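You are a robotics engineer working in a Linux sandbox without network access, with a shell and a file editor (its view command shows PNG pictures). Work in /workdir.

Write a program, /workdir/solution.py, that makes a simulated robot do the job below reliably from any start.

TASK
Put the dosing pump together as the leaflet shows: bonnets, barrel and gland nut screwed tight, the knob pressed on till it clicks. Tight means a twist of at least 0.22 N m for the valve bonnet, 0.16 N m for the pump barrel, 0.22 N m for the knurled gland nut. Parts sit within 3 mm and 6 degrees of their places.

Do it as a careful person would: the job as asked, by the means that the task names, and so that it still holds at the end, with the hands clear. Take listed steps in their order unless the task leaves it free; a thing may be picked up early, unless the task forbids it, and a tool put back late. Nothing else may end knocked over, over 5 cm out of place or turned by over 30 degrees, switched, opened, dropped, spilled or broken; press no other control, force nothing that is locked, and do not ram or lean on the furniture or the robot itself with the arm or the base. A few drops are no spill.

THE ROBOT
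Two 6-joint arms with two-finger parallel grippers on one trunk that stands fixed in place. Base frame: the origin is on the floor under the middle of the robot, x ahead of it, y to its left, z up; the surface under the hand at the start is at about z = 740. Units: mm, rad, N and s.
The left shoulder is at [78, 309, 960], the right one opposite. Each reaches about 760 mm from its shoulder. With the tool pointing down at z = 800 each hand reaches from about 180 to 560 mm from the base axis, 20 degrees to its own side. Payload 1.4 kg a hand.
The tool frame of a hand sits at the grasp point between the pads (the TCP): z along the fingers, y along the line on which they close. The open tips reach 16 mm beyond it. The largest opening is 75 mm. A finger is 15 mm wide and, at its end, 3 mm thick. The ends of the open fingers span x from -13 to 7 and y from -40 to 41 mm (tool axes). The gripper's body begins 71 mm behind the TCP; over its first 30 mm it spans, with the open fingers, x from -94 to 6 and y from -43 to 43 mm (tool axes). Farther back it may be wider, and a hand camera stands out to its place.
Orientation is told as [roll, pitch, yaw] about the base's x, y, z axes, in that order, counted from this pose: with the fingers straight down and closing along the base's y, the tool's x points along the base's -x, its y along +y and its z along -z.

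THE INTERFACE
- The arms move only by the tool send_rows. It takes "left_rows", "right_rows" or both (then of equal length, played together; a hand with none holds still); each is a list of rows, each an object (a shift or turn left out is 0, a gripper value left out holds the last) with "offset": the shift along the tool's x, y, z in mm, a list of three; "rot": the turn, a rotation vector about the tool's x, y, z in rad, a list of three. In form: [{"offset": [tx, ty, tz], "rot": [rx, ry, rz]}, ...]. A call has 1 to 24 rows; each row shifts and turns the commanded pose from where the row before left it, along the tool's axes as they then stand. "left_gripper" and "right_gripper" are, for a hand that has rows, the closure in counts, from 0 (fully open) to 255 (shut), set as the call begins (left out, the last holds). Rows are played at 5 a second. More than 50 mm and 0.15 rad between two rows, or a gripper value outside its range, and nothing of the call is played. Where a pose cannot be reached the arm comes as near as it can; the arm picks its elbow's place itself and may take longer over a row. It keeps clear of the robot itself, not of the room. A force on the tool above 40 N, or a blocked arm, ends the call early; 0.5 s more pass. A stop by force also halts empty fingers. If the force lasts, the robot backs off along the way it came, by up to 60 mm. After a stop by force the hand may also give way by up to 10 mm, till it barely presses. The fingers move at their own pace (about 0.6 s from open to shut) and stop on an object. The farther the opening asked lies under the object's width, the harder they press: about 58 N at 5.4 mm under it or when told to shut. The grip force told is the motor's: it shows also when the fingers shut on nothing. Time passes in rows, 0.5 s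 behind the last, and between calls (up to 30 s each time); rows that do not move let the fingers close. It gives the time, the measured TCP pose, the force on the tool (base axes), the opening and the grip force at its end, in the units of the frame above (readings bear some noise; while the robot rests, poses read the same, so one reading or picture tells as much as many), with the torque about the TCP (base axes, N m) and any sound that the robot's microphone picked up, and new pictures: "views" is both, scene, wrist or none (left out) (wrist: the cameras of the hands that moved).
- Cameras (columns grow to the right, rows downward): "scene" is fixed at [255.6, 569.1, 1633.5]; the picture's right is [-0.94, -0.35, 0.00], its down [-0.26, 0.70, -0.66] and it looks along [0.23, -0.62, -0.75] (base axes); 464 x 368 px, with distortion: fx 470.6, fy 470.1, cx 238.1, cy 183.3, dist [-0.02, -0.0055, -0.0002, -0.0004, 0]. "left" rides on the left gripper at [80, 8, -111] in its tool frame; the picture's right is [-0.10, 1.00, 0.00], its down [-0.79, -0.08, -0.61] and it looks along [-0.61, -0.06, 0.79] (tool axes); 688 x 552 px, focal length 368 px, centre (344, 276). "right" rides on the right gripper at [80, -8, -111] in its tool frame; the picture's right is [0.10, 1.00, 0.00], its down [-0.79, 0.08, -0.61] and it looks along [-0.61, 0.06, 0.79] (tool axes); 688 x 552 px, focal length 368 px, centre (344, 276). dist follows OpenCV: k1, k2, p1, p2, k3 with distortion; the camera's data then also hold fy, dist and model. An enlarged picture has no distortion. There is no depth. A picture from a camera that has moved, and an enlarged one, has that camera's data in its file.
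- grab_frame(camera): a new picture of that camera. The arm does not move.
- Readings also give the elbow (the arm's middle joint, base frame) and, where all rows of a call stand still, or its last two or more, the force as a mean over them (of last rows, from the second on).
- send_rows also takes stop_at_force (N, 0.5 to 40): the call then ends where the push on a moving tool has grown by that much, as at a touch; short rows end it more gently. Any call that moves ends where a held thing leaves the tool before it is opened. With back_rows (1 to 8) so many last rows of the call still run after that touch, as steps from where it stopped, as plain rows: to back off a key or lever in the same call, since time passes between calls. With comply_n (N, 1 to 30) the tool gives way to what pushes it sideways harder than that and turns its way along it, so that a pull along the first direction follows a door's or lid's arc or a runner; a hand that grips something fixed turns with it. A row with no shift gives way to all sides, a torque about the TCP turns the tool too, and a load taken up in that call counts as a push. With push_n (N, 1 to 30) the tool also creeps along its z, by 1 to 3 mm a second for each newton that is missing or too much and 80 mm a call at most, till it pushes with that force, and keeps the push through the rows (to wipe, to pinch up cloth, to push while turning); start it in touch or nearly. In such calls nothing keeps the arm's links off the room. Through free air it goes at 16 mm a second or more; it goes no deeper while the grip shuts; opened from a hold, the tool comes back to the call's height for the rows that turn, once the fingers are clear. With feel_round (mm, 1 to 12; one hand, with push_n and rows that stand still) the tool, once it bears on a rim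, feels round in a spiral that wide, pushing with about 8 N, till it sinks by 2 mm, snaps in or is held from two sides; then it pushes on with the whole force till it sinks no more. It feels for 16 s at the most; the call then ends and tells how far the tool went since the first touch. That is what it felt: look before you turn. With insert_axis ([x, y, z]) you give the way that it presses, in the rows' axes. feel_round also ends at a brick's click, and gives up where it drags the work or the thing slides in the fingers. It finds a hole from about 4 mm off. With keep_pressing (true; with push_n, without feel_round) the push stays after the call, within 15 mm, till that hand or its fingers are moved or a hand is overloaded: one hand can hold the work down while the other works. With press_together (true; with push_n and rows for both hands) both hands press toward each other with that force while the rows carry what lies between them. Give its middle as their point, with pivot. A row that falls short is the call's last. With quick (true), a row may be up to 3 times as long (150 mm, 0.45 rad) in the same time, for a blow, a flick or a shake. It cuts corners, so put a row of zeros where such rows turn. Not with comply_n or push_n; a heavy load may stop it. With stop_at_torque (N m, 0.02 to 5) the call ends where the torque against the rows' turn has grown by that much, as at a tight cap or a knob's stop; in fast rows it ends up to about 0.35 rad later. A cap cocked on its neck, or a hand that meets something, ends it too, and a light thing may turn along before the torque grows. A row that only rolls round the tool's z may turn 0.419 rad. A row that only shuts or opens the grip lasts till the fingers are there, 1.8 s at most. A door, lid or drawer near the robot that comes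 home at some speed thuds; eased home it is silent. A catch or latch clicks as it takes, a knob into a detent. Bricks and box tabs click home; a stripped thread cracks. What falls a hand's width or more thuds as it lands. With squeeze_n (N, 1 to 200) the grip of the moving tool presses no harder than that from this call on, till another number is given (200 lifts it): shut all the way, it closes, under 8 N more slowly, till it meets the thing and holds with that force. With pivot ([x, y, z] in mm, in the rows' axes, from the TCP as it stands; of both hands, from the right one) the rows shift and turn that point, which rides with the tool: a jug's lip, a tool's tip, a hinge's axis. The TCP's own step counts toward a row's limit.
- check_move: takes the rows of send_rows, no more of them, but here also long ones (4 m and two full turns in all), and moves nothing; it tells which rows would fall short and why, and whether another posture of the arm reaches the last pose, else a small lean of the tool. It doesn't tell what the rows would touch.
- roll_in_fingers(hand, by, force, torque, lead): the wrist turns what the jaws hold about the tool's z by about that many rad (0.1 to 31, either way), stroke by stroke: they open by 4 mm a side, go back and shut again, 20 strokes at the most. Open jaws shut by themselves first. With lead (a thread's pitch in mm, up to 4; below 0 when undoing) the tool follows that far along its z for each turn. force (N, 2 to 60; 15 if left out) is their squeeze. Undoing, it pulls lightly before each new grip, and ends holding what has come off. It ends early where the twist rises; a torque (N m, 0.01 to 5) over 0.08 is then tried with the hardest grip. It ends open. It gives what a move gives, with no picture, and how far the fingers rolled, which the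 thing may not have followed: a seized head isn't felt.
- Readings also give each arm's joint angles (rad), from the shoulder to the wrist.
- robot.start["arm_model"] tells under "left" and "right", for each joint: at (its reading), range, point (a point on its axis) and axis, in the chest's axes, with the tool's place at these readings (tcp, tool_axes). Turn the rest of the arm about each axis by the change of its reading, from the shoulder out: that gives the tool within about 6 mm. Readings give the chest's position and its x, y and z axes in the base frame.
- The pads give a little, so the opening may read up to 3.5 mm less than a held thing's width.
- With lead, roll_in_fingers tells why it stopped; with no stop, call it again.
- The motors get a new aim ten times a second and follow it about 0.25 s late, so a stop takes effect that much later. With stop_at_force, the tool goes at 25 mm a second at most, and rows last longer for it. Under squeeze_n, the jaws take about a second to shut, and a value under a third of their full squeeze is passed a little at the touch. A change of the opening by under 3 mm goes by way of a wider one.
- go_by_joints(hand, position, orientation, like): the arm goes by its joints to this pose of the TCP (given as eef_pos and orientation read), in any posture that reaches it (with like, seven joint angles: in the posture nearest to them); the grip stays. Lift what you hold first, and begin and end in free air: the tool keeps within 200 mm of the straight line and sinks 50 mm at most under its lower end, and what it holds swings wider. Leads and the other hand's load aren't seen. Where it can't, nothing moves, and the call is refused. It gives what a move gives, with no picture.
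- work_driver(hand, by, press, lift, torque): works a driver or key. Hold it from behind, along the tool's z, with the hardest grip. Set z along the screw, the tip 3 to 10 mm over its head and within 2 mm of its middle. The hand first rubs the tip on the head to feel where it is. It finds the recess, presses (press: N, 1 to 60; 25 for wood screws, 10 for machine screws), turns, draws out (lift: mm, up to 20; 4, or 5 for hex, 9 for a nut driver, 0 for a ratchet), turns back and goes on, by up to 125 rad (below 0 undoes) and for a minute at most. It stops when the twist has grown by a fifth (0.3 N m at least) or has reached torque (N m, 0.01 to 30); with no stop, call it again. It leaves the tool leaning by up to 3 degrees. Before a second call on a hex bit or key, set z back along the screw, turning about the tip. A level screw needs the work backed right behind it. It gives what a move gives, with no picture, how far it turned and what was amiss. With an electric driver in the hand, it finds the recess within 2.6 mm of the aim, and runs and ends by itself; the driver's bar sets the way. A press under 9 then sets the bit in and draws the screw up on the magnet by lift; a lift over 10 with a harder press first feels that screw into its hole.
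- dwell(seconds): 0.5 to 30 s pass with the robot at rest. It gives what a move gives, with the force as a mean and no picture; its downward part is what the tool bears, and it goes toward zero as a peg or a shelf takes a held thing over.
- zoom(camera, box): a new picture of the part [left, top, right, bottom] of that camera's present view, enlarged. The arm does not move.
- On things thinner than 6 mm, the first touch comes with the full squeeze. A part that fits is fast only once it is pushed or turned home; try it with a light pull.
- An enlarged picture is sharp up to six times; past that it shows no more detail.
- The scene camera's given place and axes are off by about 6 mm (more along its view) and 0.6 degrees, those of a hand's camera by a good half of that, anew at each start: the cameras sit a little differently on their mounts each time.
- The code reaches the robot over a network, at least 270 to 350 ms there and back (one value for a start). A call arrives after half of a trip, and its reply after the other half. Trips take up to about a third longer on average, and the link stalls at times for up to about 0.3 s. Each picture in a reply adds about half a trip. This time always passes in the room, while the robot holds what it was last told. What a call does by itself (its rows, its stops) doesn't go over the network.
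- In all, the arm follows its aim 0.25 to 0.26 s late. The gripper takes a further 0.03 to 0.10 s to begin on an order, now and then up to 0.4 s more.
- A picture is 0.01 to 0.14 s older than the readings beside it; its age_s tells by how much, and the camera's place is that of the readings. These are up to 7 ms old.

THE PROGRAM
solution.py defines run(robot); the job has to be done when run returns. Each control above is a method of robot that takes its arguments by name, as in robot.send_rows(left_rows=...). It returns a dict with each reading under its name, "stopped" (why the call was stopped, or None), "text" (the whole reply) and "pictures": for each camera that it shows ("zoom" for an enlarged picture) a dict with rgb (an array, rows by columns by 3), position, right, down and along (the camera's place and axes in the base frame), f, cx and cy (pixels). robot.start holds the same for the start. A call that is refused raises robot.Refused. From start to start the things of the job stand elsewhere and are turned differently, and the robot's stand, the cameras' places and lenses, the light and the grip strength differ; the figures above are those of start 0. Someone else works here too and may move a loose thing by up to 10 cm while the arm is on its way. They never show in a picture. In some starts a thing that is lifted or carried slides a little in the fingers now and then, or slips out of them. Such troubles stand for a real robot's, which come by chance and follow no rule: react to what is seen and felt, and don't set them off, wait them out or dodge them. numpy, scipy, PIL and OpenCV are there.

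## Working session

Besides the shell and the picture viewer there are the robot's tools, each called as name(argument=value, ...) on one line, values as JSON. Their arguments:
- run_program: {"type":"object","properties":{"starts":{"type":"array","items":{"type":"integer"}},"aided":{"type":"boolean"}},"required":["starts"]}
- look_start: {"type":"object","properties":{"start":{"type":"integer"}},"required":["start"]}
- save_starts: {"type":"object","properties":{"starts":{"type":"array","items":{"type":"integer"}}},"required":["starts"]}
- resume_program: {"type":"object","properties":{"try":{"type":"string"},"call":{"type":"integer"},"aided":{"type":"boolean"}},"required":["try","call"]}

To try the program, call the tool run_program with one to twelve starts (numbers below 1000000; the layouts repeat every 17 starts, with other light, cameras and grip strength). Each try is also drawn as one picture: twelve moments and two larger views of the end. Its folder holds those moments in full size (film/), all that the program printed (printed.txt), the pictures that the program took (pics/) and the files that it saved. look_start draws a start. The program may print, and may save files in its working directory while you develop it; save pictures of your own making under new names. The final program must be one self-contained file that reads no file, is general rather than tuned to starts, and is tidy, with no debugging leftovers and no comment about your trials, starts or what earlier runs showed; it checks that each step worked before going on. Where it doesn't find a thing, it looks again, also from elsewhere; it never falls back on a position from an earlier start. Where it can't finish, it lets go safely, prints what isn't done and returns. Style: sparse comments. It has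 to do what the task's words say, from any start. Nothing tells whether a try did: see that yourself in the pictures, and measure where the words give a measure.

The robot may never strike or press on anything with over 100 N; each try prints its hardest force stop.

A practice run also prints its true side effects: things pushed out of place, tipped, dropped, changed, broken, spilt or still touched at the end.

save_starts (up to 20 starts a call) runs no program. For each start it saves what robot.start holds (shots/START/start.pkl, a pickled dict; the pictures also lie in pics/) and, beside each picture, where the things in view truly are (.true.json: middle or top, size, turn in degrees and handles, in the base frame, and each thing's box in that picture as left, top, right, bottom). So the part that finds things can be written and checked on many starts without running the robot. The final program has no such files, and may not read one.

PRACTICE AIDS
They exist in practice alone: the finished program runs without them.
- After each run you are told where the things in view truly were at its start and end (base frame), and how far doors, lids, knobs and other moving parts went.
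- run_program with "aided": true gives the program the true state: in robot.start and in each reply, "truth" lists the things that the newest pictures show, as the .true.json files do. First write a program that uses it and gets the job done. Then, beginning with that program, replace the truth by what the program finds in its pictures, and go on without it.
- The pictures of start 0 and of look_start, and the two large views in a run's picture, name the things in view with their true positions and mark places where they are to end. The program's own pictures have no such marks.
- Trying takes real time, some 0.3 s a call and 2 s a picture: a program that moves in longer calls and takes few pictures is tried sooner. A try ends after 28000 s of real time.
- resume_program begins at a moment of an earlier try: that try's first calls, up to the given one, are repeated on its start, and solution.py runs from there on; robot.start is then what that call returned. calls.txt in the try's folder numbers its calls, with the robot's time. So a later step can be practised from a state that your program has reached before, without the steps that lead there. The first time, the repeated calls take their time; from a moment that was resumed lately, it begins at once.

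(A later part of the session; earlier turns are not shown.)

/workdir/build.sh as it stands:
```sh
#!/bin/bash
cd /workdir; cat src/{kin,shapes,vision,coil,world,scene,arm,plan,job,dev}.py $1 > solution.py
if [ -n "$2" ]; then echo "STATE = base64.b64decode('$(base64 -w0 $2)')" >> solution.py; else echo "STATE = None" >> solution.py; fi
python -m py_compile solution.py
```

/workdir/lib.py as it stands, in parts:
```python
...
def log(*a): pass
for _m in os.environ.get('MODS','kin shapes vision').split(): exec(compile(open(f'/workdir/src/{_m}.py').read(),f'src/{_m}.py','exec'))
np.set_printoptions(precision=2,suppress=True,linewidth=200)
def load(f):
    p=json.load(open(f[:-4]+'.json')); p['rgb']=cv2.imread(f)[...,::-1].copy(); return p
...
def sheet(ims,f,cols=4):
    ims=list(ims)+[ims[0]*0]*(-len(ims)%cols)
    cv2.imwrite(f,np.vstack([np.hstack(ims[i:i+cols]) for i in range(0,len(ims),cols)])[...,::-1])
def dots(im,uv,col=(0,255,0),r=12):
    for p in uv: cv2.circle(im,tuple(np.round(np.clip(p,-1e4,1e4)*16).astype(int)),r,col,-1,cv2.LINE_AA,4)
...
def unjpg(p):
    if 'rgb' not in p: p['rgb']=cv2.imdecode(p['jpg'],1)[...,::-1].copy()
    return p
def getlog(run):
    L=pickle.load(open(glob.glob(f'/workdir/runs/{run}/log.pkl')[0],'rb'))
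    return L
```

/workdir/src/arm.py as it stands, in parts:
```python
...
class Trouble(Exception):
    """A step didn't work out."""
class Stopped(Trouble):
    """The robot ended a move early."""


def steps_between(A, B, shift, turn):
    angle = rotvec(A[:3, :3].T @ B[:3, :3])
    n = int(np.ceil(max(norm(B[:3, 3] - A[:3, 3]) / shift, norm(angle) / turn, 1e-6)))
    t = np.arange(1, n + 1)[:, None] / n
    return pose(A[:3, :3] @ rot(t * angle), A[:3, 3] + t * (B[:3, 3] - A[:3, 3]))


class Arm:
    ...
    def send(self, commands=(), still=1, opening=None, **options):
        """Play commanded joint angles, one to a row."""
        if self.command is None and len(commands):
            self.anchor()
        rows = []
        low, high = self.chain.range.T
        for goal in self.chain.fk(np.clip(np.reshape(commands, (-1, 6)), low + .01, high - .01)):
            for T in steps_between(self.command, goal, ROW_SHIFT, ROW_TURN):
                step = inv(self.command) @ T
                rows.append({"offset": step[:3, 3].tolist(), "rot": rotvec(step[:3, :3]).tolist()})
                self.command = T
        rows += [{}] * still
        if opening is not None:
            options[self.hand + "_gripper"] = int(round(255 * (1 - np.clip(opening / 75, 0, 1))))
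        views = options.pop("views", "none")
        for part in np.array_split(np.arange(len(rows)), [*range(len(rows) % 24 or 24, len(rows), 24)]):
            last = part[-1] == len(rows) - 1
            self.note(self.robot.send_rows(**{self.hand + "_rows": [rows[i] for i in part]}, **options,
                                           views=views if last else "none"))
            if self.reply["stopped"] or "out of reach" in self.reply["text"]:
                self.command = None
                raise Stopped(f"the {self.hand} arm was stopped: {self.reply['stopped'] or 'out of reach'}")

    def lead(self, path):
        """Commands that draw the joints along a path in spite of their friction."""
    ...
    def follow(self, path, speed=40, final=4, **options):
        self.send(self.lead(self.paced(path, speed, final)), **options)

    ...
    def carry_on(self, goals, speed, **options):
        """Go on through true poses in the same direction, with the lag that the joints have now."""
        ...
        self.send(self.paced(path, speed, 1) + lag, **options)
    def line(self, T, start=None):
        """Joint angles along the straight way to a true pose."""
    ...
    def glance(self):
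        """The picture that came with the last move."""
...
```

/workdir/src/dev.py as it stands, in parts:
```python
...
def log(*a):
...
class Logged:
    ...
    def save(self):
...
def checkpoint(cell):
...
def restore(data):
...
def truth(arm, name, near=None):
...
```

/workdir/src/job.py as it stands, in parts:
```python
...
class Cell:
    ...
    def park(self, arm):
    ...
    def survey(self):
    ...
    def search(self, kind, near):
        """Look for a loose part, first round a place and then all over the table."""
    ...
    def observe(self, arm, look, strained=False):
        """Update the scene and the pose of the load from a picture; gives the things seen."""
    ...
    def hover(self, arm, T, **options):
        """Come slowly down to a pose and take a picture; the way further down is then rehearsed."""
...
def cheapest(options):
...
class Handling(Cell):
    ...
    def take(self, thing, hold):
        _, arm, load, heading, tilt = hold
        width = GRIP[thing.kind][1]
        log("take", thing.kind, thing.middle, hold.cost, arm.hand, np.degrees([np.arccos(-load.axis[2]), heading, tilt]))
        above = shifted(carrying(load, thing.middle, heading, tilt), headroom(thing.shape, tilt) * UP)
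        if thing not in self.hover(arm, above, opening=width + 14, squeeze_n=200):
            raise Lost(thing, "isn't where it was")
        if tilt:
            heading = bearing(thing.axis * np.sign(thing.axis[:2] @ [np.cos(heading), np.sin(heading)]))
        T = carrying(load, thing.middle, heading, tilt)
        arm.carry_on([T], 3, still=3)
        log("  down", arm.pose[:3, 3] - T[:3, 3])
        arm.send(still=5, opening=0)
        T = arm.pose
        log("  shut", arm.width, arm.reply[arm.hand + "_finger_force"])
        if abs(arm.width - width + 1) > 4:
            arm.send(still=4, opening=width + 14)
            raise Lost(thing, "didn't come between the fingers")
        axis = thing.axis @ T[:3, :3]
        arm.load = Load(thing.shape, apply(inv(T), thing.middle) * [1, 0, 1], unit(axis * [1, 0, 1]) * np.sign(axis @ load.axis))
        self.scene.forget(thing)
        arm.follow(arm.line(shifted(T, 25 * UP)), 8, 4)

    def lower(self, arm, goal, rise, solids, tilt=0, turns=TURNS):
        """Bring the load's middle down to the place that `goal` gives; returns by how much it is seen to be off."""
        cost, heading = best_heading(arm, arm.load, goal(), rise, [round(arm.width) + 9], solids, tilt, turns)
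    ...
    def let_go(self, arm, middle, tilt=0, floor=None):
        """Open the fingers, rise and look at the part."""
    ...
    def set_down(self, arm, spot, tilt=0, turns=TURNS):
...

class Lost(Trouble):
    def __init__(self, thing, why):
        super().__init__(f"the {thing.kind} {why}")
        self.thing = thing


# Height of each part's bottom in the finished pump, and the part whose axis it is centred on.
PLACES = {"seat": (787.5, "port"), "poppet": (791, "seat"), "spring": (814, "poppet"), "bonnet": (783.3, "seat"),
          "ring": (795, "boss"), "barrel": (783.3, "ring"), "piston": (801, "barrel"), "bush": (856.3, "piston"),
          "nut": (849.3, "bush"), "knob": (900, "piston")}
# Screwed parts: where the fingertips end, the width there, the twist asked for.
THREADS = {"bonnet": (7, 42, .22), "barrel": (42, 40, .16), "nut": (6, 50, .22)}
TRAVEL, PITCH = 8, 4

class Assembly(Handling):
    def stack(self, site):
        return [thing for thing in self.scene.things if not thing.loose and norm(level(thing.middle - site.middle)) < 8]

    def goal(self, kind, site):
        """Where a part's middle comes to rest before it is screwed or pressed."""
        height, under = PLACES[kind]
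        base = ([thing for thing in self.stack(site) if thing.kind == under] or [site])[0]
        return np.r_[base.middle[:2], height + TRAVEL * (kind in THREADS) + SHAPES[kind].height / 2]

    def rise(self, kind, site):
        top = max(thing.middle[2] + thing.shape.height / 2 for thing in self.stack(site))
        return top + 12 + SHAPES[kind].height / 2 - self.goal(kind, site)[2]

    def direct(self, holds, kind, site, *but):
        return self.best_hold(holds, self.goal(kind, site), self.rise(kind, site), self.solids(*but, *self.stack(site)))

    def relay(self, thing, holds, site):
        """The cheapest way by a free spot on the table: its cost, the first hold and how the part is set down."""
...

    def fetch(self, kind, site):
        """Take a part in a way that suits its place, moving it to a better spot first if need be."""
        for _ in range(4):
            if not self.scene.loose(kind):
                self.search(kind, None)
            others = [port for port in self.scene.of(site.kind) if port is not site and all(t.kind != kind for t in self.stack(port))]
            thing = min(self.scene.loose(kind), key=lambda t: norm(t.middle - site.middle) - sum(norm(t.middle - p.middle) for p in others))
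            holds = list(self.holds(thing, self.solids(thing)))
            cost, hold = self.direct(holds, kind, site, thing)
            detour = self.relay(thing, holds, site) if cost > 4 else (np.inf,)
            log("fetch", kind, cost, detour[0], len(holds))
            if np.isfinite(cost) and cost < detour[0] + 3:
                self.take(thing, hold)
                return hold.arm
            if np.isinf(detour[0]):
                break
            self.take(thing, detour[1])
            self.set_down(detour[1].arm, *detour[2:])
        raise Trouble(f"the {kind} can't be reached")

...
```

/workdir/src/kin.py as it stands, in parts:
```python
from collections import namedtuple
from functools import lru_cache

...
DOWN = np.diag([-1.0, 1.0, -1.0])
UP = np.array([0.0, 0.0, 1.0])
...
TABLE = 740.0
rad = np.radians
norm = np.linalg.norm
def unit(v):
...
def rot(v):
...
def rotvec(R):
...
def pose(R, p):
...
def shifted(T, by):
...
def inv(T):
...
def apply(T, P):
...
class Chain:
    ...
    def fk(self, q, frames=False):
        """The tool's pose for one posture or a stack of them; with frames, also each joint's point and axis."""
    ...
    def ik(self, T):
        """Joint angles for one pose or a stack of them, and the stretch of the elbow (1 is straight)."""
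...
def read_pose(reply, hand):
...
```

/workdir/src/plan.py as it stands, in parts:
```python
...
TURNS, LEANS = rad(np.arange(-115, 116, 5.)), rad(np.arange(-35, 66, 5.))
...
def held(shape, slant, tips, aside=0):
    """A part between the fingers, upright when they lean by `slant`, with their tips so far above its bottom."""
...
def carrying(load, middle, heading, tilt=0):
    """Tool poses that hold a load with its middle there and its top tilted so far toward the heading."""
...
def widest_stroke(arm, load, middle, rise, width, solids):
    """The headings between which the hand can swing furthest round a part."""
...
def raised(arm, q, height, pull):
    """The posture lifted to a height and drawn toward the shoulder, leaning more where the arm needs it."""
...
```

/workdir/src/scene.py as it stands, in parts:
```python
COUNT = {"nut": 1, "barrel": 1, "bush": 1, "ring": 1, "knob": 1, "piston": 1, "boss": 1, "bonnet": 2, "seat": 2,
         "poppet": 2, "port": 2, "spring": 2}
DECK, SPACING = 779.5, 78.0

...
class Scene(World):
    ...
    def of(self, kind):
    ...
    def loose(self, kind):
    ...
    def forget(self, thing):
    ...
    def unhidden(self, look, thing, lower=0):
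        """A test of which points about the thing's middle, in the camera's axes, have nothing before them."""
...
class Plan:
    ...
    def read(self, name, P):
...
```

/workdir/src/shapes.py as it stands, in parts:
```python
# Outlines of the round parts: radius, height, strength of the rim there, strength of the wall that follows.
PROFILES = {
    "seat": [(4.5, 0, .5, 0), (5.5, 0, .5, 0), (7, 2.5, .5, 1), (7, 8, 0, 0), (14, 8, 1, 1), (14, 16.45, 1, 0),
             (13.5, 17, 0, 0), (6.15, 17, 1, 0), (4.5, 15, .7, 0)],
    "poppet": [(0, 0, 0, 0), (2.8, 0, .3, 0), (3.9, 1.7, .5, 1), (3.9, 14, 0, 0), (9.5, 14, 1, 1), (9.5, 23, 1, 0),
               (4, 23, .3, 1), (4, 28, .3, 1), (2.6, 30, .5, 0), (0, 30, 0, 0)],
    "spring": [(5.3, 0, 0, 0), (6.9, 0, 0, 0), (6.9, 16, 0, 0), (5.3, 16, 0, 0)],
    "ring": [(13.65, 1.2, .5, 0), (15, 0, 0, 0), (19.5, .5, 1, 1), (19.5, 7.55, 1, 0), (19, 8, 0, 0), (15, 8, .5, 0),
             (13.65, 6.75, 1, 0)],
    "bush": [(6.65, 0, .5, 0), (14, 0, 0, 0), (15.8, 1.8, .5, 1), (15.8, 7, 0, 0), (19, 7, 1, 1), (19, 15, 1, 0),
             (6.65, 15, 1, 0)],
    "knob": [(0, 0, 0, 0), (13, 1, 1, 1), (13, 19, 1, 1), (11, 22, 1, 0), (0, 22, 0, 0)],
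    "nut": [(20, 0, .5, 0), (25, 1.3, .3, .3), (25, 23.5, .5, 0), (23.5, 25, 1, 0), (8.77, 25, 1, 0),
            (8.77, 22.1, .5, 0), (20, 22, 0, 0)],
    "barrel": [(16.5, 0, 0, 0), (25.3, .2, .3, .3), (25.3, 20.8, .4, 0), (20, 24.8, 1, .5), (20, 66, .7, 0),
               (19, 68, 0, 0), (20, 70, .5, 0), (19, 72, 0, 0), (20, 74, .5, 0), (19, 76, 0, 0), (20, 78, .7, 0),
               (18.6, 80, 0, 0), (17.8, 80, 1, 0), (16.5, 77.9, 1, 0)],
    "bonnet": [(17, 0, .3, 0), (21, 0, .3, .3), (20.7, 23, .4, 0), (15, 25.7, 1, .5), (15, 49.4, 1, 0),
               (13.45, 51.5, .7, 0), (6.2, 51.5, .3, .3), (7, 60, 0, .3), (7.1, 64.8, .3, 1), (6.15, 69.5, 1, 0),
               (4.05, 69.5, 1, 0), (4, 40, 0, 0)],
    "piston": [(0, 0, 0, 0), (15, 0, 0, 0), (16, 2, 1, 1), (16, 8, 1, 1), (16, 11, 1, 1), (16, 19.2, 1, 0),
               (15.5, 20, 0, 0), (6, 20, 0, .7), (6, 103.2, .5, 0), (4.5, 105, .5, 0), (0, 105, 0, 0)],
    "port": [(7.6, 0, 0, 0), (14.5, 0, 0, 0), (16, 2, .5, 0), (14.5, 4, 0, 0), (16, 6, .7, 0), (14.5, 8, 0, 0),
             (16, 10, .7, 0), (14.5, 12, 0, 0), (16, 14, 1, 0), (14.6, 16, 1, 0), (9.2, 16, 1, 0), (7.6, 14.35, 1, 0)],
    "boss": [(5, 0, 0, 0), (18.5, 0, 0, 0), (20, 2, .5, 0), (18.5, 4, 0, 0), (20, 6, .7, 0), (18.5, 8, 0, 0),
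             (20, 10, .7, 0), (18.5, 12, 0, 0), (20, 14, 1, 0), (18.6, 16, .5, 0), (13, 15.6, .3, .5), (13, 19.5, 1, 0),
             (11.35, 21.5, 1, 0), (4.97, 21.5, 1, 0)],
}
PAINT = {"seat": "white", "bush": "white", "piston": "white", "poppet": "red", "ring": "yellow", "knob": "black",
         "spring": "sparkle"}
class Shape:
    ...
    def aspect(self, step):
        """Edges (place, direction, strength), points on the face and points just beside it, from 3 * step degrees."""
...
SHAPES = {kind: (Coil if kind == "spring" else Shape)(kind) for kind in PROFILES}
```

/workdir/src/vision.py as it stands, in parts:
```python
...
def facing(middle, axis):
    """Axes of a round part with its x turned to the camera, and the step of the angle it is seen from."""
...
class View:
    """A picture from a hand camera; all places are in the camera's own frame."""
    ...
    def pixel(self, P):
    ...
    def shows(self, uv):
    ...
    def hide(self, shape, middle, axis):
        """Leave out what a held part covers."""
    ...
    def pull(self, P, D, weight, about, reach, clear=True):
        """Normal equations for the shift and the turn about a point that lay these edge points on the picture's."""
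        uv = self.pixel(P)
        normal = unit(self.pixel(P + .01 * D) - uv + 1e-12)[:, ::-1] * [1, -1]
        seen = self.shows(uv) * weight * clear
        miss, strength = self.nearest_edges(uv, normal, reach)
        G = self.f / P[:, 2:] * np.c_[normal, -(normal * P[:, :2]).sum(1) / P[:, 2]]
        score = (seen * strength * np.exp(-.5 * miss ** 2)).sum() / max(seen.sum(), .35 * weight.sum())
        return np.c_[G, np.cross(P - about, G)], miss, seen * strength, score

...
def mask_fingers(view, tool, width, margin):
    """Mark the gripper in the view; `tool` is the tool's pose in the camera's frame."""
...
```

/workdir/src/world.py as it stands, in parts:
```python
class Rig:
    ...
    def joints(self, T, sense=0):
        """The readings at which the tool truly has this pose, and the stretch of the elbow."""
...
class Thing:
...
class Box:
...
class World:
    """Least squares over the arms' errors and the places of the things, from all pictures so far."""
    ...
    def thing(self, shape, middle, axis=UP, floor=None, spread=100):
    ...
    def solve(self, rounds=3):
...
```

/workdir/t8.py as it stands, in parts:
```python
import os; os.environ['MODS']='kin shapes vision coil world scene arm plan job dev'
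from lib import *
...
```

```bash
cd /workdir; R=runs/017_start5; awk '$1>=147 && $1<=163 || $1>=198' $R/log.txt | cut -c1-170 | sed 's/  */ /g' | grep -v "track \(seat\|poppet\|spring\|port\|boss\)"; python - <<'E'
import os; os.environ['MODS']='kin'
from lib import *
L=getlog('017_start5'); print([i for i,e in enumerate(L) if e[2]['pictures']])
E
```

```text
147 track piston 0.77 2 [0.13 0.68 1.06]
147 track barrel 0.71 1 [-0.2 1.01 0.2 ]
147 track bonnet 0.66 6 [-0.36 -0.36 4.81]
147 track nut 0.74 7 [ 1.9 2.25 -5.85]
147 track ring 0.82 1 [0.07 0.02 0.28]
147 left bonnet True [ 1.38 -1.58 -1.06] [487.21 12.83 790.24] [([485.0, 22.0, 826.0], -103.0, 0)]
147 screw bonnet left [ 20. 41.1 -108.9 -13.9]
149 track barrel 0.74 4 [-1.01 1.88 0.89]
149 track bonnet 0.42 8 [ 3.69 -1.64 3.79]
149 track bonnet 0.68 9 [0.76 0.11 2.46]
149 track nut 0.75 12 [ 2.06 3.06 -4.93]
149 track ring 0.78 4 [0.06 0.65 0.92]
152 shut 41.70 28.50 [0.09 0.74 1.57]
153 turn [75. 73.31] [-0.42 -1.14 1.01] [2.8, -1.1, 1.4] [-0.02, 0.15, 0.04]
154 turn [150. 148.44] [-1.08 -1.76 1.43] [-2.9, 0.9, 1.0] [0.14, 0.32, 0.07]
158 shut 41.60 29.50 [-0.43 0.14 1.43]
159 t: 734.0 stopped in row 6 (left hand): the torque grew by the amount asked; the commanded pose is now the measured one
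159 turn [75. 16.94] [-0.96 -3.57 2.08] [0.2, -1.1, 1.6] [0.52, 0.29, -0.06]
160 turned 165.38 True
163 track piston 0.78 6 [0.05 1.51 0.89]
163 track barrel 0.72 3 [-0.76 1.38 0.9 ]
163 track bonnet 0.30 25 [ 1.38 -0.49 0.55]
163 track bonnet 0.69 6 [0.41 4.71 0.41]
163 track nut 0.75 10 [ 2.22 2.56 -5.02]
163 track ring 0.77 2 [0.47 0.21 1.04]
163 screwed True [488.94 13.06 786.2 ] [([485.0, 22.0, 825.0], 91.0, 0)]
163 CHECKPOINT
163 fetch barrel 0.52 inf 11
163 take barrel [ 603.15 -305.52 779.85] 0.52 right [40. -0.57 0. ]
198 shut 39.40 26.50 [-1.69 0.19 -1.67]
199 turn [79.31 77.83] [-0.18 -1.28 0.96] [1.3, -0.3, 1.9] [-0.05, -0.08, 0.03]
200 turn [154.66 153.11] [-1.85 -0.95 0.96] [0.8, -1.2, 0.9] [-0.03, -0.05, 0.04]
201 turn [230. 228.6] [-1.9 0.59 1.15] [-1.4, 0.4, 0.1] [0.03, -0.04, 0.03]
205 shut 39.50 30.00 [-1.67 1.57 -3.3 ]
206 t: 939.0 stopped in row 7 (left hand): the torque grew by the amount asked; the commanded pose is now the measured one
206 turn [79.31 22.97] [0.53 0.81 1.58] [-1.5, 0.5, 2.1] [0.02, -0.19, 0.01]
207 turned 708.88 True
210 track piston 0.74 2 [-1.34 1.02 1.43]
210 track barrel 0.60 0 [-0.32 0.35 -0.17]
210 track bonnet 0.69 13 [ 1.63 -0.79 5.37]
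210 track bonnet 0.68 9 [-1.98 -0.25 3.4 ]
210 track nut 0.74 8 [ 3.44 2.33 -4.76]
210 track ring 0.00 0 [0. 0. 0.]
210 screwed True [486.72 92.41 783.31] [([485.0, 100.0, 823.0], -20.0, 0)]
210 CHECKPOINT
210 fetch piston 0.61 inf 7
210 take piston [ 657.19 -109.41 791.37] 0.61 right [50. 17.71 0. ]
214 track piston 0.43 18 [-0.85 -0.59 3.94]
[82, 84, 89, 90, 92, 94, 100, 102, 104, 106, 135, 137, 143, 145, 147, 149, 163, 166, 172, 174, 176, 181, 210, 214]
```

```bash
cd /workdir; export OMP_NUM_THREADS=1; cat > ov.py <<'E'
# ov.py run size cols idx:kind[:n] ... overlay of the model (green = world estimate) on crops
import os; os.environ['MODS']='kin shapes vision'
from lib import *
run=sys.argv[1]; S=int(sys.argv[2]); cols=int(sys.argv[3])
L=getlog(run); D={d['i']:d for d in pickle.load(open(f'runs/{run}/dumps.pkl','rb'))}
ims=[]
for a in sys.argv[4:]:
    i,kind,*n=a.split(':'); d=D[int(i)]; p=unjpg(list(L[int(i)][2]['pictures'].values())[0]); C=d['C']
    if kind=='load': kind,m,ax=d['load']; m,ax=apply(inv(d['M']),m),ax@d['M'][:3,:3]
    else:
        c=sorted([(apply(inv(C),m),ax@C[:3,:3]) for k,m,ax,_ in d['things'] if k==kind],key=lambda c:norm(c[0])); m,ax=c[int(n[0]) if n else 0]
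    sh=SHAPES[kind]; v=View(p['rgb'],p['f'],np.array([p['cx'],p['cy']])-.5,np.ones(p['rgb'].shape[:2],np.uint8),d['table'])
    axes,step=facing(m,ax); E=sh.aspect(int(step))[0]; uv=v.pixel((E[:,:3]-[0,0,sh.height/2])@axes.T+m)
    mid=(uv.min(0)+uv.max(0))/2; half=np.ptp(uv,axis=0).max()/2*1.25+4; k=S/2/half
    M=np.float32([[k,0,S/2-k*mid[0]],[0,k,S/2-k*mid[1]]]); im=cv2.warpAffine(p['rgb'],M,(S,S),flags=cv2.INTER_CUBIC)
    if not os.environ.get('RAW'): dots(im,(uv-mid)*k+S/2,r=14)
    ims.append(cv2.putText(im,a,(2,14),0,.5,(255,255,0)))
sheet(ims,'v/a.png',cols)
E
python ov.py 017_start5 420 3 94:bonnet 137:bonnet 100:load 106:bonnet 163:bonnet:1 214:piston
```

```text
(no output)
```

View /workdir/v/a.png

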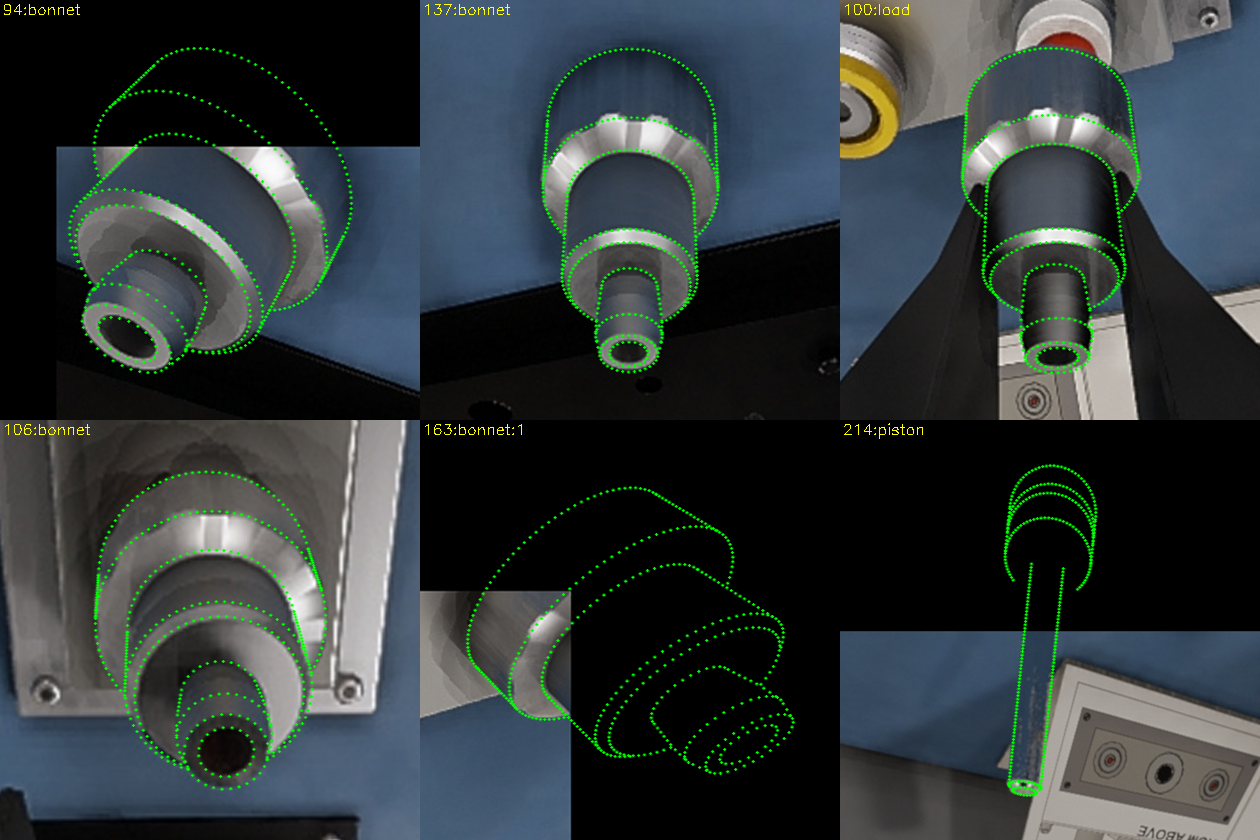

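```bash
cd /workdir; export OMP_NUM_THREADS=1; cat > refit.py <<'E'
# refit.py kinds runs... : bundle-refit of profile vertices from dumps
import os; os.environ['MODS']='kin shapes vision coil world scene arm plan'
from lib import *
import lib
kinds=sys.argv[1].split(','); obs={k:[] for k in kinds}
for run in sys.argv[2:]:
    L=getlog(run); inst=[]
    for d in pickle.load(open(f'runs/{run}/dumps.pkl','rb')):
        pics=L[d['i']][2]['pictures']
        if not pics or 'zoom' in pics: continue
        p=unjpg(list(pics.values())[0]); C=d['C']
        v=View(p['rgb'],p['f'],np.array([p['cx'],p['cy']])-.5,np.ones(p['rgb'].shape[:2],np.uint8),d['table'])
        v.free&=mask_fingers(v,inv(d['M']),d['width'],1.2)
        if d['load']: k,m,ax=d['load']; v.hide(SHAPES[k],apply(inv(d['M']),m),ax@d['M'][:3,:3])
        sc=Scene(); sc.boxes=[Box(*b) for b in d['boxes']]
        sc.things=[sc.thing(SHAPES[k],m,UP if ax[2]==1 else ax) for k,m,ax,_ in d['things']]
        look=type('L',(),dict(camera=C))
        for t,(k,m,ax,seen) in zip(sc.things,d['things']):
            if k in kinds and seen and ax[2]==1 and norm(m-C[:3,3])<330:
                near=[j for j,(kk,mm) in enumerate(inst) if kk==k and norm(mm-m)<4]
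                if not near: inst.append((k,m)); near=[len(inst)-1]
                obs[k].append((v,C,(run,near[0]),inst[near[0]][1],sc.unhidden(look,t)))
for kind in kinds:
    prof0=np.array(PROFILES[kind],float); prof=prof0.copy(); n=len(prof); O=obs[kind]
    ids=sorted({o[2] for o in O}); X=np.array([[o[3] for o in O if o[2]==i][0] for i in ids]); X0=X.copy()
    floor=np.abs(X[:,2]-prof0[:,1].max()/2-740)<1.5; X[floor,2]=X0[floor,2]=740+prof0[:,1].max()/2
    X[:,2]-=prof0[:,1].max()/2; X0=X.copy(); W=np.zeros((len(O),6)); sh=SHAPES[kind]; cache={}
    for it in range(5):
        N=2*n+3*len(ids); H=np.zeros((N,N)); b=np.zeros(N); hit=np.zeros(n); cnt=np.zeros(n)+1e-9; back=[]
        for oi,(v,C,i,_,clear) in enumerate(O):
            j=ids.index(i); bot=apply(inv(C),X[j])+W[oi,:3]; ax=unit(C[2,:3]+np.cross(W[oi,3:],C[2,:3])); mid=bot+ax*sh.height/2
            axes,step=facing(mid,ax); E=sh.aspect(int(step))[0]; r=np.hypot(E[:,0],E[:,1]); rz=np.c_[r,E[:,2]]
            A=np.zeros((len(E),n)); dv=norm(rz[:,None]-prof0[:,:2],axis=-1); rim=(dv.min(1)<1e-6); A[np.flatnonzero(rim),dv.argmin(1)[rim]]=1
            for k in range(n):
                a,c=prof0[k,:2],prof0[(k+1)%n,:2]
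                if prof0[k,3]:
                    t=(rz-a)@(c-a)/((c-a)@(c-a)); on=~rim&(norm(a+t[:,None]*(c-a)-rz,axis=1)<1e-6)&(t>0)&(t<1); A[on,k]=1-t[on]; A[on,(k+1)%n]=t[on]
            u=np.c_[E[:,:2]/r[:,None],0*r]; rz=A@prof[:,:2]; P=(u*rz[:,:1]+rz[:,1:]*UP)@axes.T+bot
            if oi not in cache or len(cache[oi])!=len(P): cache[oi]=clear(P-mid)*np.ones(len(P))
            J,miss,w,_=v.pull(P,E[:,3:6]@axes.T,E[:,6],bot,(3,2.5,2,2,2)[it],cache[oi])
            vis=v.shows(v.pixel(P))*cache[oi]*rim; hit+=A.T@(w/E[:,6]*np.exp(-.5*miss**2)*rim); cnt+=A.T@vis
            w=w/(1+(miss/.8)**2)*min(1,40/max(w.sum(),1))/.35**2
            G=np.zeros((len(P),N)); G[:,:n]=A*(J[:,:3]*(u@axes.T)).sum(1)[:,None]; G[:,n:2*n]=A*(J[:,:3]@ax)[:,None]; G[:,2*n+3*j:2*n+3*j+3]=J[:,:3]@C[:3,:3].T
            pr=np.diag(1/np.r_[[.35]*3,[.006]*3]**2); K=np.linalg.inv(J.T@(J*w[:,None])+pr); B=G.T@(J*w[:,None]); g=J.T@(w*miss)-pr@W[oi]
            H+=G.T@(G*w[:,None])-B@K@B.T; b+=G.T@(w*miss)-B@K@g; back.append((K,B,g))
        sig=np.r_[np.where(prof0[:,0]==0,.001,.4),np.where(prof0[:,1]==0,.05,.5),np.c_[np.full((len(ids),2),1.5),np.where(floor,.15,1.5)].ravel()]
        H+=np.diag(1/sig**2); b-=np.r_[(prof-prof0)[:,:2].T.ravel(),(X-X0).ravel()]/sig**2
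        x=np.linalg.solve(H,b); prof[:,0]+=x[:n]; prof[:,1]+=x[n:2*n]; X+=x[2*n:].reshape(-1,3)
        for oi,(K,B,g) in enumerate(back): W[oi]+=K@(g-B.T@x)
    print(kind,len(O),len(ids),' '.join('(%.2f,%.2f|%s)'%(*p[:2],'%.2f'%(h/c) if c>30 else '-') for p,h,c in zip(prof,hit,cnt)), 'dz',(X-X0)[~floor,2].round(1), X[~floor,2].round(1))
E
time python refit.py seat,poppet,ring,bush,knob,nut,barrel,bonnet,piston,port,boss 013_start5 013_start10 014_start5 017_start5
```

```text
seat 62 14 (4.50,0.00|-) (5.68,-0.00|0.57) (7.28,2.82|0.50) (7.00,8.00|-) (14.04,7.98|0.76) (14.12,16.45|0.75) (13.50,17.00|-) (6.09,17.06|0.74) (4.53,15.01|0.81) dz [-0.1 -0.4 -0.5 -0.4 -0.4 -0.3 -0.5  0. ] [787.6 787.6 787.4 787.7 787.4 787.8 787.4 788.1]
poppet 79 14 (0.00,0.00|-) (2.48,0.01|0.86) (3.72,1.57|0.77) (3.95,14.00|-) (9.27,13.90|0.83) (9.46,22.95|0.73) (3.86,22.93|0.77) (3.95,27.99|0.66) (2.63,30.09|0.61) (0.00,30.00|-) dz [ 0.2  0.6  0.6  0.3  0.3  0.3  0.2 -0.2] [791.  790.9 790.8 790.7 790.6 790.7 790.8 790.9]
ring 51 5 (13.84,0.64|0.78) (15.00,0.00|-) (19.40,0.11|0.80) (19.50,7.17|0.85) (19.00,8.00|-) (14.75,7.77|0.59) (13.52,6.30|0.87) dz [0.3] [794.1]
bush 6 1 (6.65,0.00|-) (14.00,0.00|-) (15.79,1.56|0.81) (15.89,7.00|-) (18.94,6.86|0.78) (19.04,14.94|0.85) (6.38,14.92|0.87) dz [] []
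knob 5 4 (0.00,0.00|-) (12.80,0.72|0.87) (12.83,18.97|0.67) (10.97,22.07|0.81) (0.00,22.00|-) dz [] []
nut 25 3 (20.60,0.01|-) (25.04,0.31|0.56) (25.27,23.35|0.67) (24.07,25.05|0.78) (8.64,25.04|0.91) (9.10,22.17|0.60) (20.00,22.00|-) dz [] []
barrel 14 4 (16.50,0.00|-) (25.45,0.10|0.62) (25.32,21.05|0.54) (19.97,24.59|0.84) (20.00,65.67|0.64) (19.00,68.00|-) (20.01,69.80|0.68) (19.00,72.00|-) (20.00,73.83|0.69) (19.00,76.00|-) (19.94,77.81|0.65) (18.60,80.00|-) (17.77,79.89|0.66) (16.59,77.49|0.67) dz [0.7 0.3] [791.5 783.6]
bonnet 34 10 (17.00,0.00|-) (21.13,-0.01|0.60) (20.72,23.27|0.47) (14.54,26.32|0.71) (14.59,49.41|0.62) (13.09,51.56|0.59) (6.07,51.55|0.60) (6.77,59.93|-) (6.97,64.60|0.51) (6.02,69.14|0.59) (3.82,69.16|0.76) (4.00,40.00|-) dz [0.8 0.4 0.7 2.8] [790.9 781.4 790.9 789. ]
piston 1 1 (0.00,0.00|-) (15.00,0.00|-) (15.96,2.04|0.74) (15.81,8.28|0.80) (15.79,10.61|0.87) (15.84,19.16|0.57) (15.50,20.00|-) (5.71,20.00|-) (5.84,102.78|-) (4.39,104.90|-) (0.00,105.00|-) dz [] []
port 74 8 (7.60,0.00|-) (14.50,0.00|-) (16.16,1.95|0.68) (14.50,4.00|-) (16.12,6.06|0.66) (14.50,8.00|-) (16.08,10.06|0.64) (14.50,12.00|-) (15.99,14.01|0.66) (14.54,15.98|0.70) (9.01,15.99|0.77) (7.43,14.25|0.88) dz [-0.1 -0.  -0.1  0.1 -0.1  0.1  0.  -0.4] [779.6 779.8 779.8 780.  779.7 779.9 779.9 779.4]
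boss 63 4 (5.00,0.00|-) (18.50,0.00|-) (20.10,1.98|0.69) (18.50,4.00|-) (20.05,6.11|0.65) (18.50,8.00|-) (20.01,10.11|0.64) (18.50,12.00|-) (20.00,14.09|0.64) (18.60,15.66|0.62) (13.00,15.52|0.74) (13.00,19.48|0.70) (11.41,21.61|0.71) (4.86,21.56|0.89) dz [ 0.1  0.   0.1 -0.1] [778.2 778.2 778.2 778.2]
real	0m55.412s
user	0m8.833s
sys	0m43.303s
```

```bash
cd /workdir; export OMP_NUM_THREADS=1; python - <<'E'
s=open('src/shapes.py').read()
a=s.index('PROFILES = {'); b=s.index('PAINT = ')
s=s[:a]+'''PROFILES = {
    "seat": [(4.5, 0, .5, 0), (5.7, 0, .4, 0), (7.2, 2.8, .3, 1), (7, 8, 0, 0), (14.05, 8, 1, 1), (14.1, 16.45, 1, 0),
             (13.5, 17, 0, 0), (6.1, 17, 1, 0), (4.5, 15, .7, 0)],
    "poppet": [(0, 0, 0, 0), (2.5, 0, .5, 0), (3.75, 1.6, .5, 1), (3.95, 14, 0, 0), (9.3, 13.9, 1, 1), (9.45, 22.95, 1, 0),
               (3.9, 23, .3, 1), (3.95, 28, .3, 1), (2.6, 30, .5, 0), (0, 30, 0, 0)],
    "spring": [(5.3, 0, 0, 0), (6.9, 0, 0, 0), (6.9, 16, 0, 0), (5.3, 16, 0, 0)],
    "ring": [(13.8, .65, .5, 0), (15, 0, 0, 0), (19.4, .1, 1, 1), (19.5, 7.15, 1, 0), (19, 7.8, 0, 0), (14.75, 7.8, .3, 0),
             (13.5, 6.3, 1, 0)],
    "bush": [(6.4, 0, .5, 0), (14, 0, 0, 0), (15.8, 1.6, .5, 1), (15.9, 6.9, 0, 0), (18.95, 6.9, 1, 1), (19, 14.95, 1, 0),
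             (6.4, 14.95, 1, 0)],
    "knob": [(0, 0, 0, 0), (12.8, .7, 1, 1), (12.8, 19, .7, 1), (10.95, 22, 1, 0), (0, 22, 0, 0)],
    "nut": [(20.6, 0, .5, 0), (25.05, .3, .3, .3), (25.3, 23.35, .5, 0), (24.1, 25, 1, 0), (8.65, 25, 1, 0),
            (9.1, 22.2, .4, 0), (20, 22, 0, 0)],
    "barrel": [(16.5, 0, 0, 0), (25.45, .1, .3, .3), (25.3, 21, .4, 0), (20, 24.6, 1, .5), (20, 65.7, .7, 0),
               (19, 68, 0, 0), (20, 69.8, .5, 0), (19, 72, 0, 0), (20, 73.8, .5, 0), (19, 76, 0, 0), (20, 77.8, .7, 0),
               (18.6, 79.9, 0, 0), (17.8, 79.9, 1, 0), (16.6, 77.5, 1, 0)],
    "bonnet": [(17, 0, .3, 0), (21.1, 0, .4, .3), (20.7, 23.3, .3, 0), (14.5, 26.3, 1, .5), (14.55, 49.4, 1, 0),
               (13.05, 51.55, .7, 0), (6.05, 51.55, .3, .3), (6.75, 60, 0, .3), (6.95, 64.6, .3, 1), (6, 69.1, 1, 0),
               (3.8, 69.1, 1, 0), (4, 40, 0, 0)],
    "piston": [(0, 0, 0, 0), (15, 0, 0, 0), (15.95, 2, 1, 1), (15.8, 8.3, 1, 1), (15.8, 10.6, 1, 1), (15.85, 19.2, 1, 0),
               (15.5, 20, 0, 0), (5.8, 20, 0, .7), (5.85, 103, .5, 0), (4.4, 105, .5, 0), (0, 105, 0, 0)],
    "port": [(7.6, 0, 0, 0), (14.5, 0, 0, 0), (16.1, 2, .3, 0), (14.5, 4, 0, 0), (16.1, 6, .4, 0), (14.5, 8, 0, 0),
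             (16.1, 10, .4, 0), (14.5, 12, 0, 0), (16, 14, .7, 0), (14.55, 16, 1, 0), (9, 16, 1, 0), (7.45, 14.25, 1, 0)],
    "boss": [(5, 0, 0, 0), (20.1, .45, .3, 0), (18.5, 2.5, 0, 0), (20.05, 4.55, .4, 0), (18.5, 6.5, 0, 0),
             (20, 8.55, .4, 0), (18.5, 10.5, 0, 0), (20, 12.55, .7, 0), (18.6, 14.1, .5, 0), (13, 14, .5, .5), (13, 17.9, 1, 0),
             (11.4, 20.05, 1, 0), (4.85, 20, 1, 0)],
}
'''+s[b:]
open('src/shapes.py','w').write(s)
s=open('src/scene.py').read()
s=s.replace("DECK, SPACING = 779.5, 78.0","DECK, SPACING = 779.75, 78.0")
open('src/scene.py','w').write(s)
s=open('src/vision.py').read()
s=s.replace("max(seen.sum(), .35 * weight.sum())","max(seen.sum(), .25 * weight.sum())")
open('src/vision.py','w').write(s)
E
cat > kp.py <<'E'
import os; os.environ['MODS']='kin'
from lib import *
st=getlog('014_start5')[0][2]
for run in ('014_start5','013_start10'):
  L=getlog(run); st=L[0][2]
  for hand in ('left','right'):
    ch=Chain(st['arm_model'][hand],np.array(st['chest position'])); cmd=None; X=[];Y=[]
    for name,kw,r in L:
        if name=='go_by_joints' and kw['hand']==hand: cmd=pose(Rotation.from_euler('xyz',kw['orientation']).as_matrix()@DOWN,kw['position'])
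        if name=='send_rows' and hand+'_rows' in kw:
            for row in kw[hand+'_rows']: cmd=cmd@pose(rot(np.array(row.get('rot',[0.,0,0]))),row.get('offset',[0,0,0]))
            q=ch.ik(read_pose(r,hand))[0]; T,P,A=ch.fk(q,True); F=np.array(r.get(hand+'_mean force',r[hand+'_ft_force'])); M=np.array(r[hand+'_wrist_torque'])
            X.append(ch.ik(cmd)[0]-q); Y.append(-(A*(np.cross((T[:3,3]-P)/1000,F)+M)).sum(1))
    X,Y=np.array(X),np.array(Y)
    if len(X)>12: print(run,hand,len(X),[ '%.1f(%.2f,%.2f)'%(*np.polyfit(X[:,j],Y[:,j],1),np.corrcoef(X[:,j],Y[:,j])[0,1]) for j in range(6)])
E
python kp.py
```

```text
014_start5 left 69 ['8.3(0.01,0.36)', '9.1(-0.01,0.41)', '29.1(0.01,0.83)', '-7.2(-0.11,-0.28)', '0.3(-0.00,0.06)', '1.7(-0.00,0.58)']
013_start10 left 51 ['13.4(-0.00,0.52)', '9.6(-0.02,0.43)', '28.4(0.04,0.79)', '-3.0(-0.11,-0.12)', '-0.8(0.00,-0.13)', '1.8(0.00,0.41)']
013_start10 right 17 ['16.9(-0.01,0.66)', '-1.0(-0.22,-0.09)', '36.1(0.01,0.75)', '-3.0(-0.21,-0.07)', '-2.2(0.01,-0.43)', '3.0(0.02,0.64)']
```

```bash
cd /workdir; export OMP_NUM_THREADS=1; python - <<'E'
s=open('src/arm.py').read()
s=s.replace('''    """The robot ended a move early."""
''','''    """The robot ended a move early."""


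class Lost(Trouble):
    """A part isn't where it should be; it was last known at `place`."""

    def __init__(self, kind, place, why):
        super().__init__(f"the {kind} {why}")
        self.kind, self.place = kind, place
''')
s=s.replace('''            if self.reply["stopped"] or "out of reach" in self.reply["text"]:
                self.command = None
                raise Stopped(f"the {self.hand} arm was stopped: {self.reply['stopped'] or 'out of reach'}")
''','''            stopped = self.reply["stopped"] or "out of reach" in self.reply["text"]
            if stopped:
                log("STOP", self.reply["text"].split("\\n")[0], self.reply["stopped"])
                self.command = self.chain.fk(self.q) if "is now the measured one" in self.reply["text"] else None
            if self.load is not None and self.width < 4:
                load, self.load = self.load, None
                raise Lost(load.shape.kind, apply(self.pose, load.middle), "fell from the fingers")
            if stopped:
                raise Stopped(f"the {self.hand} arm was stopped: {self.reply['stopped'] or 'out of reach'}")
''')
open('src/arm.py','w').write(s)
s=open('src/job.py').read()
a=s.index('class Lost'); b=s.index("# Height of each part's")
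s=s[:a]+s[b:]
s=s.replace('''            raise Lost(thing, "isn't where it was")
''','''            if thing in self.scene.things:
                self.scene.forget(thing)
            raise Lost(thing.kind, thing.middle, "isn't where it was")
''')
s=s.replace('''        if abs(arm.width - width + 1) > 4:
            arm.send(still=4, opening=width + 14)
            raise Lost(thing, "didn't come between the fingers")
''','''        self.scene.forget(thing)
        if abs(arm.width - width + 1) > 4:
            arm.send(still=4, opening=width + 14)
            raise Lost(thing.kind, thing.middle, "didn't come between the fingers")
''').replace('''        self.scene.forget(thing)
        arm.follow(arm.line(shifted(T, 25 * UP)), 8, 4)''','''        arm.follow(arm.line(shifted(T, 25 * UP)), 8, 4)''')
s=s.replace('"ring": (795, "boss")','"ring": (794, "boss")').replace('"piston": (801,','"piston": (800,').replace('"knob": (900,','"knob": (901,')
a=s.index('    def fetch(self'); 
s=s[:a]+'''    def shift(self, thing, way):
        _, hold, *setting = way
        self.take(thing, hold)
        return self.set_down(hold.arm, *setting)

    def fetch(self, kind, site):
        """Take a part in a way that suits its place, moving it to a better spot first if need be."""
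        for _ in range(4):
            if not self.scene.loose(kind):
                self.search(kind, None)
            others = [port for port in self.sites(kind) if port is not site and all(t.kind != kind for t in self.stack(port))]
            thing = min(self.scene.loose(kind), key=lambda t: norm(t.middle - site.middle) - sum(norm(t.middle - p.middle) for p in others))
            holds = list(self.holds(thing, self.solids(thing)))
            cost, hold = self.direct(holds, kind, site, thing)
            way = self.relay(thing, holds, site) if cost > 4 else (np.inf,)
            log("fetch", kind, cost, way[0], len(holds))
            if np.isfinite(cost) and cost < way[0] + 3:
                self.take(thing, hold)
                return hold.arm
            if np.isinf(way[0]):
                break
            self.shift(thing, way)
        raise Trouble(f"the {kind} can't be reached")

    def clear_the_way(self):
        """Move the parts that the growing pump would shield while they can still be reached."""
        coming, gone = [], []
        for kind in PLACES:
            for thing in self.scene.loose(kind):
                if thing not in self.reachable:
                    later = self.solids(thing, *gone) + coming
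                    if any(hold.cost < 4 for hold in self.holds(thing, later)):
                        self.reachable.append(thing)
                        continue
                    holds = list(self.holds(thing, self.solids(thing)))
                    log("shielded", kind, cheapest(holds)[0], cheapest(self.holds(thing, later))[0])
                    if cheapest(holds)[0] < cheapest(self.holds(thing, later))[0] - 2:
                        way = self.relay(thing, holds, self.sites(kind)[0])
                        if np.isfinite(way[0]):
                            self.shift(thing, way)
            gone += self.scene.loose(kind)
            coming += [Thing(World(), SHAPES[kind], self.goal(kind, site), UP, None, 1) for site in self.sites(kind)]

    def insert(self, arm, site):
        kind = arm.load.shape.kind
        for _ in range(3):
            left = self.lower(arm, lambda: self.goal(kind, site), self.rise(kind, site), self.solids(*self.stack(site)))
            log("  seen", left, arm.reply[arm.hand + "_ft_force"], truth(arm, kind, site.middle))
            if kind == "knob":
                checkpoint(self)
                self.press(arm)
            if left[2] < 3 or kind == "knob":
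                thing, seen = self.let_go(arm, self.goal(kind, site))
                thing.loose = False
                return thing
            arm.follow(arm.line(shifted(arm.pose, (self.rise(kind, site) - left[2]) * UP)), 6, 4)
        raise Trouble(f"the {kind} doesn't go in")

    def press(self, arm):
        for force in (6, 14, 22, 28):
            arm.send(still=12, push_n=force, insert_axis=(-arm.pose[2, :3]).tolist(), views="wrist")
            log("  press", force, arm.pose[:3, 3], arm.reply[arm.hand + "_ft_force"], truth(arm, "knob"), [l for l in arm.reply["text"].split("\\n") if not l.startswith(("left", "right", "chest"))])
            if "click" in arm.reply["text"]:
                break
        arm.command = None

    def screw(self, thing, site):
        tips, width, twist = THREADS[thing.kind]
        shape, solids, options = thing.shape, self.solids(*self.stack(site)), []
        rise = self.rise(thing.kind, site) - tips + 10
        for arm in self.arms:
            for lean in LEANS[LEANS >= 0]:
                load = held(shape, lean, tips)
                first, last, entry = widest_stroke(arm, load, thing.middle - 4 * UP, rise, width + 12, solids)
                options.append((last - first + .5 * lean + .3 * (arm in self.parked), arm, load, first, last, entry))
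        _, arm, load, first, last, entry = cheapest(options)
        log("screw", thing.kind, arm.hand, np.degrees([np.arccos(-load.axis[2]), first, last, entry]))
        if first - last < .3:
            raise Trouble(f"there is no room to turn the {thing.kind}")
        self.hover(arm, carrying(load, thing.middle + rise * UP, entry), opening=width + 12, squeeze_n=30)
        middle, heading, turned, tight = thing.middle.copy(), entry, 0, False
        log("  centre", middle - site.middle)
        arm.carry_on([carrying(load, middle, heading)], 4)
        self.scene.forget(thing)
        while not tight and turned < 4 * np.pi + 2.5:
            arm.follow(arm.rig.joints(carrying(load, middle, np.linspace(heading, first, 60)))[0], 35, 4, still=2)
            arm.send(still=6, opening=0)
            log("  shut", arm.width, arm.reply[arm.hand + "_finger_force"], apply(arm.pose, load.middle) - middle)
            angle, tight = self.stroke(arm, middle, first - last, twist)
            heading, turned, middle = first - angle, turned + angle, middle - angle * PITCH / 2 / np.pi * UP
            arm.send(still=3, opening=width + 12)
        thing = self.scene.thing(shape, np.r_[middle[:2], PLACES[thing.kind][0] + shape.height / 2], UP, None, 2)
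        thing.loose = False
        self.scene.things.append(thing)
        arm.follow(arm.rig.joints(carrying(load, middle, np.linspace(heading, entry, 60)))[0], 35, 4, still=0)
        arm.follow(arm.line(carrying(load, middle + rise * UP, entry)), 8, 4, still=4, views="wrist")
        seen = thing in self.observe(arm, arm.glance())
        log("  screwed", np.degrees(turned), tight, seen, thing.bottom, truth(arm, thing.kind, middle))
        return thing

    def stroke(self, arm, middle, angle, twist):
        """Swing the shut hand clockwise round a part; gives how far it came and whether the part is tight."""
        start, aim = arm.pose, 0

        def swing(angles, **options):
            R = rot(np.multiply.outer(-angles, UP))
            T = pose(R @ start[:3, :3], middle + R @ (start[:3, 3] - middle) - np.multiply.outer(1.5 + angles * PITCH / 2 / np.pi, UP))
            with suppress(Stopped):
                arm.send(arm.lead(arm.rig.joints(T)[0]), **options)
            came = angles[-1] - rotvec(arm.pose[:3, :3] @ T[-1, :3, :3].T)[2]
            log("   turn", np.degrees([angles[-1], came]), arm.pose[:3, 3] - T[-1, :3, 3], arm.reply[arm.hand + "_ft_force"], arm.reply[arm.hand + "_wrist_torque"])
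            return came, arm.reply[arm.hand + "_wrist_torque"][2]

        while aim < angle - .01:
            angles = np.minimum(aim + rad(4) * np.arange(1, 23), angle)
            came, torque = swing(np.unique(angles), still=0, stop_at_torque=twist + .08)
            aim = angles[-1]
            if arm.reply["stopped"] or torque > twist:
                for aim in came + rad([1.5, 3, 4.5, 6]):
                    came, torque = swing(np.array([aim]), still=2)
                    if torque > twist + .13:
                        return came, True
        return came, False

    def back_off(self):
        """Rise from wherever a step went wrong."""
        for arm in self.arms:
            if arm not in self.parked:
                if arm.load is None:
                    arm.send(still=3, opening=min(75, round(arm.width) + 12))
                arm.follow([raised(arm, arm.q, arm.pose[2, 3] + 40, 0)], 10, 4)

    def fit(self, kind, site):
        for _ in range(5):
            try:
                self.clear_the_way()
                arm = next((arm for arm in self.arms if arm.load is not None), None) or self.fetch(kind, site)
                return self.insert(arm, site)
            except Trouble as trouble:
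                log("TROUBLE", trouble)
                checkpoint(self)
                last = trouble
                if "can't be" in str(trouble):
                    break
                self.back_off()
                if isinstance(trouble, Lost) and len(self.scene.of(trouble.kind)) < COUNT[trouble.kind]:
                    self.search(trouble.kind, np.r_[trouble.place[:2], TABLE + 10])
        raise last
'''
s=s.replace('''class Assembly(Handling):
''','''class Assembly(Handling):
    def __init__(self, robot):
        super().__init__(robot)
        self.reachable = []

    def sites(self, kind):
        return self.scene.of("port" if COUNT[kind] == 2 else "boss")

''')
open('src/job.py','w').write(s)
s=open('src/kin.py').read()
s=s.replace("from functools","from contextlib import suppress\nfrom functools")
open('src/kin.py','w').write(s)
E
cat > ex12.py <<'E'
def run(robot):
    robot = Logged(robot); t0 = time.time()
    try:
        if STATE:
            c = restore(STATE)
        else:
            c = Assembly(robot); c.survey()
            log([(t.kind, t.middle.round().tolist()) for t in c.scene.things])
            checkpoint(c)
        for kind in PLACES:
            for site in c.sites(kind):
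                if all(t.kind != kind for t in c.stack(site)):
                    thing = c.fit(kind, site)
                    if kind in THREADS:
                        c.screw(thing, site)
                    checkpoint(c)
        for arm in c.arms: c.park(arm)
    except Exception:
        log(traceback.format_exc())
        print(traceback.format_exc()[-100:])
    finally:
        log("CPU", time.process_time(), time.time() - t0)
        robot.save()
E
./build.sh ex12.py
```

```text
(no output)
```

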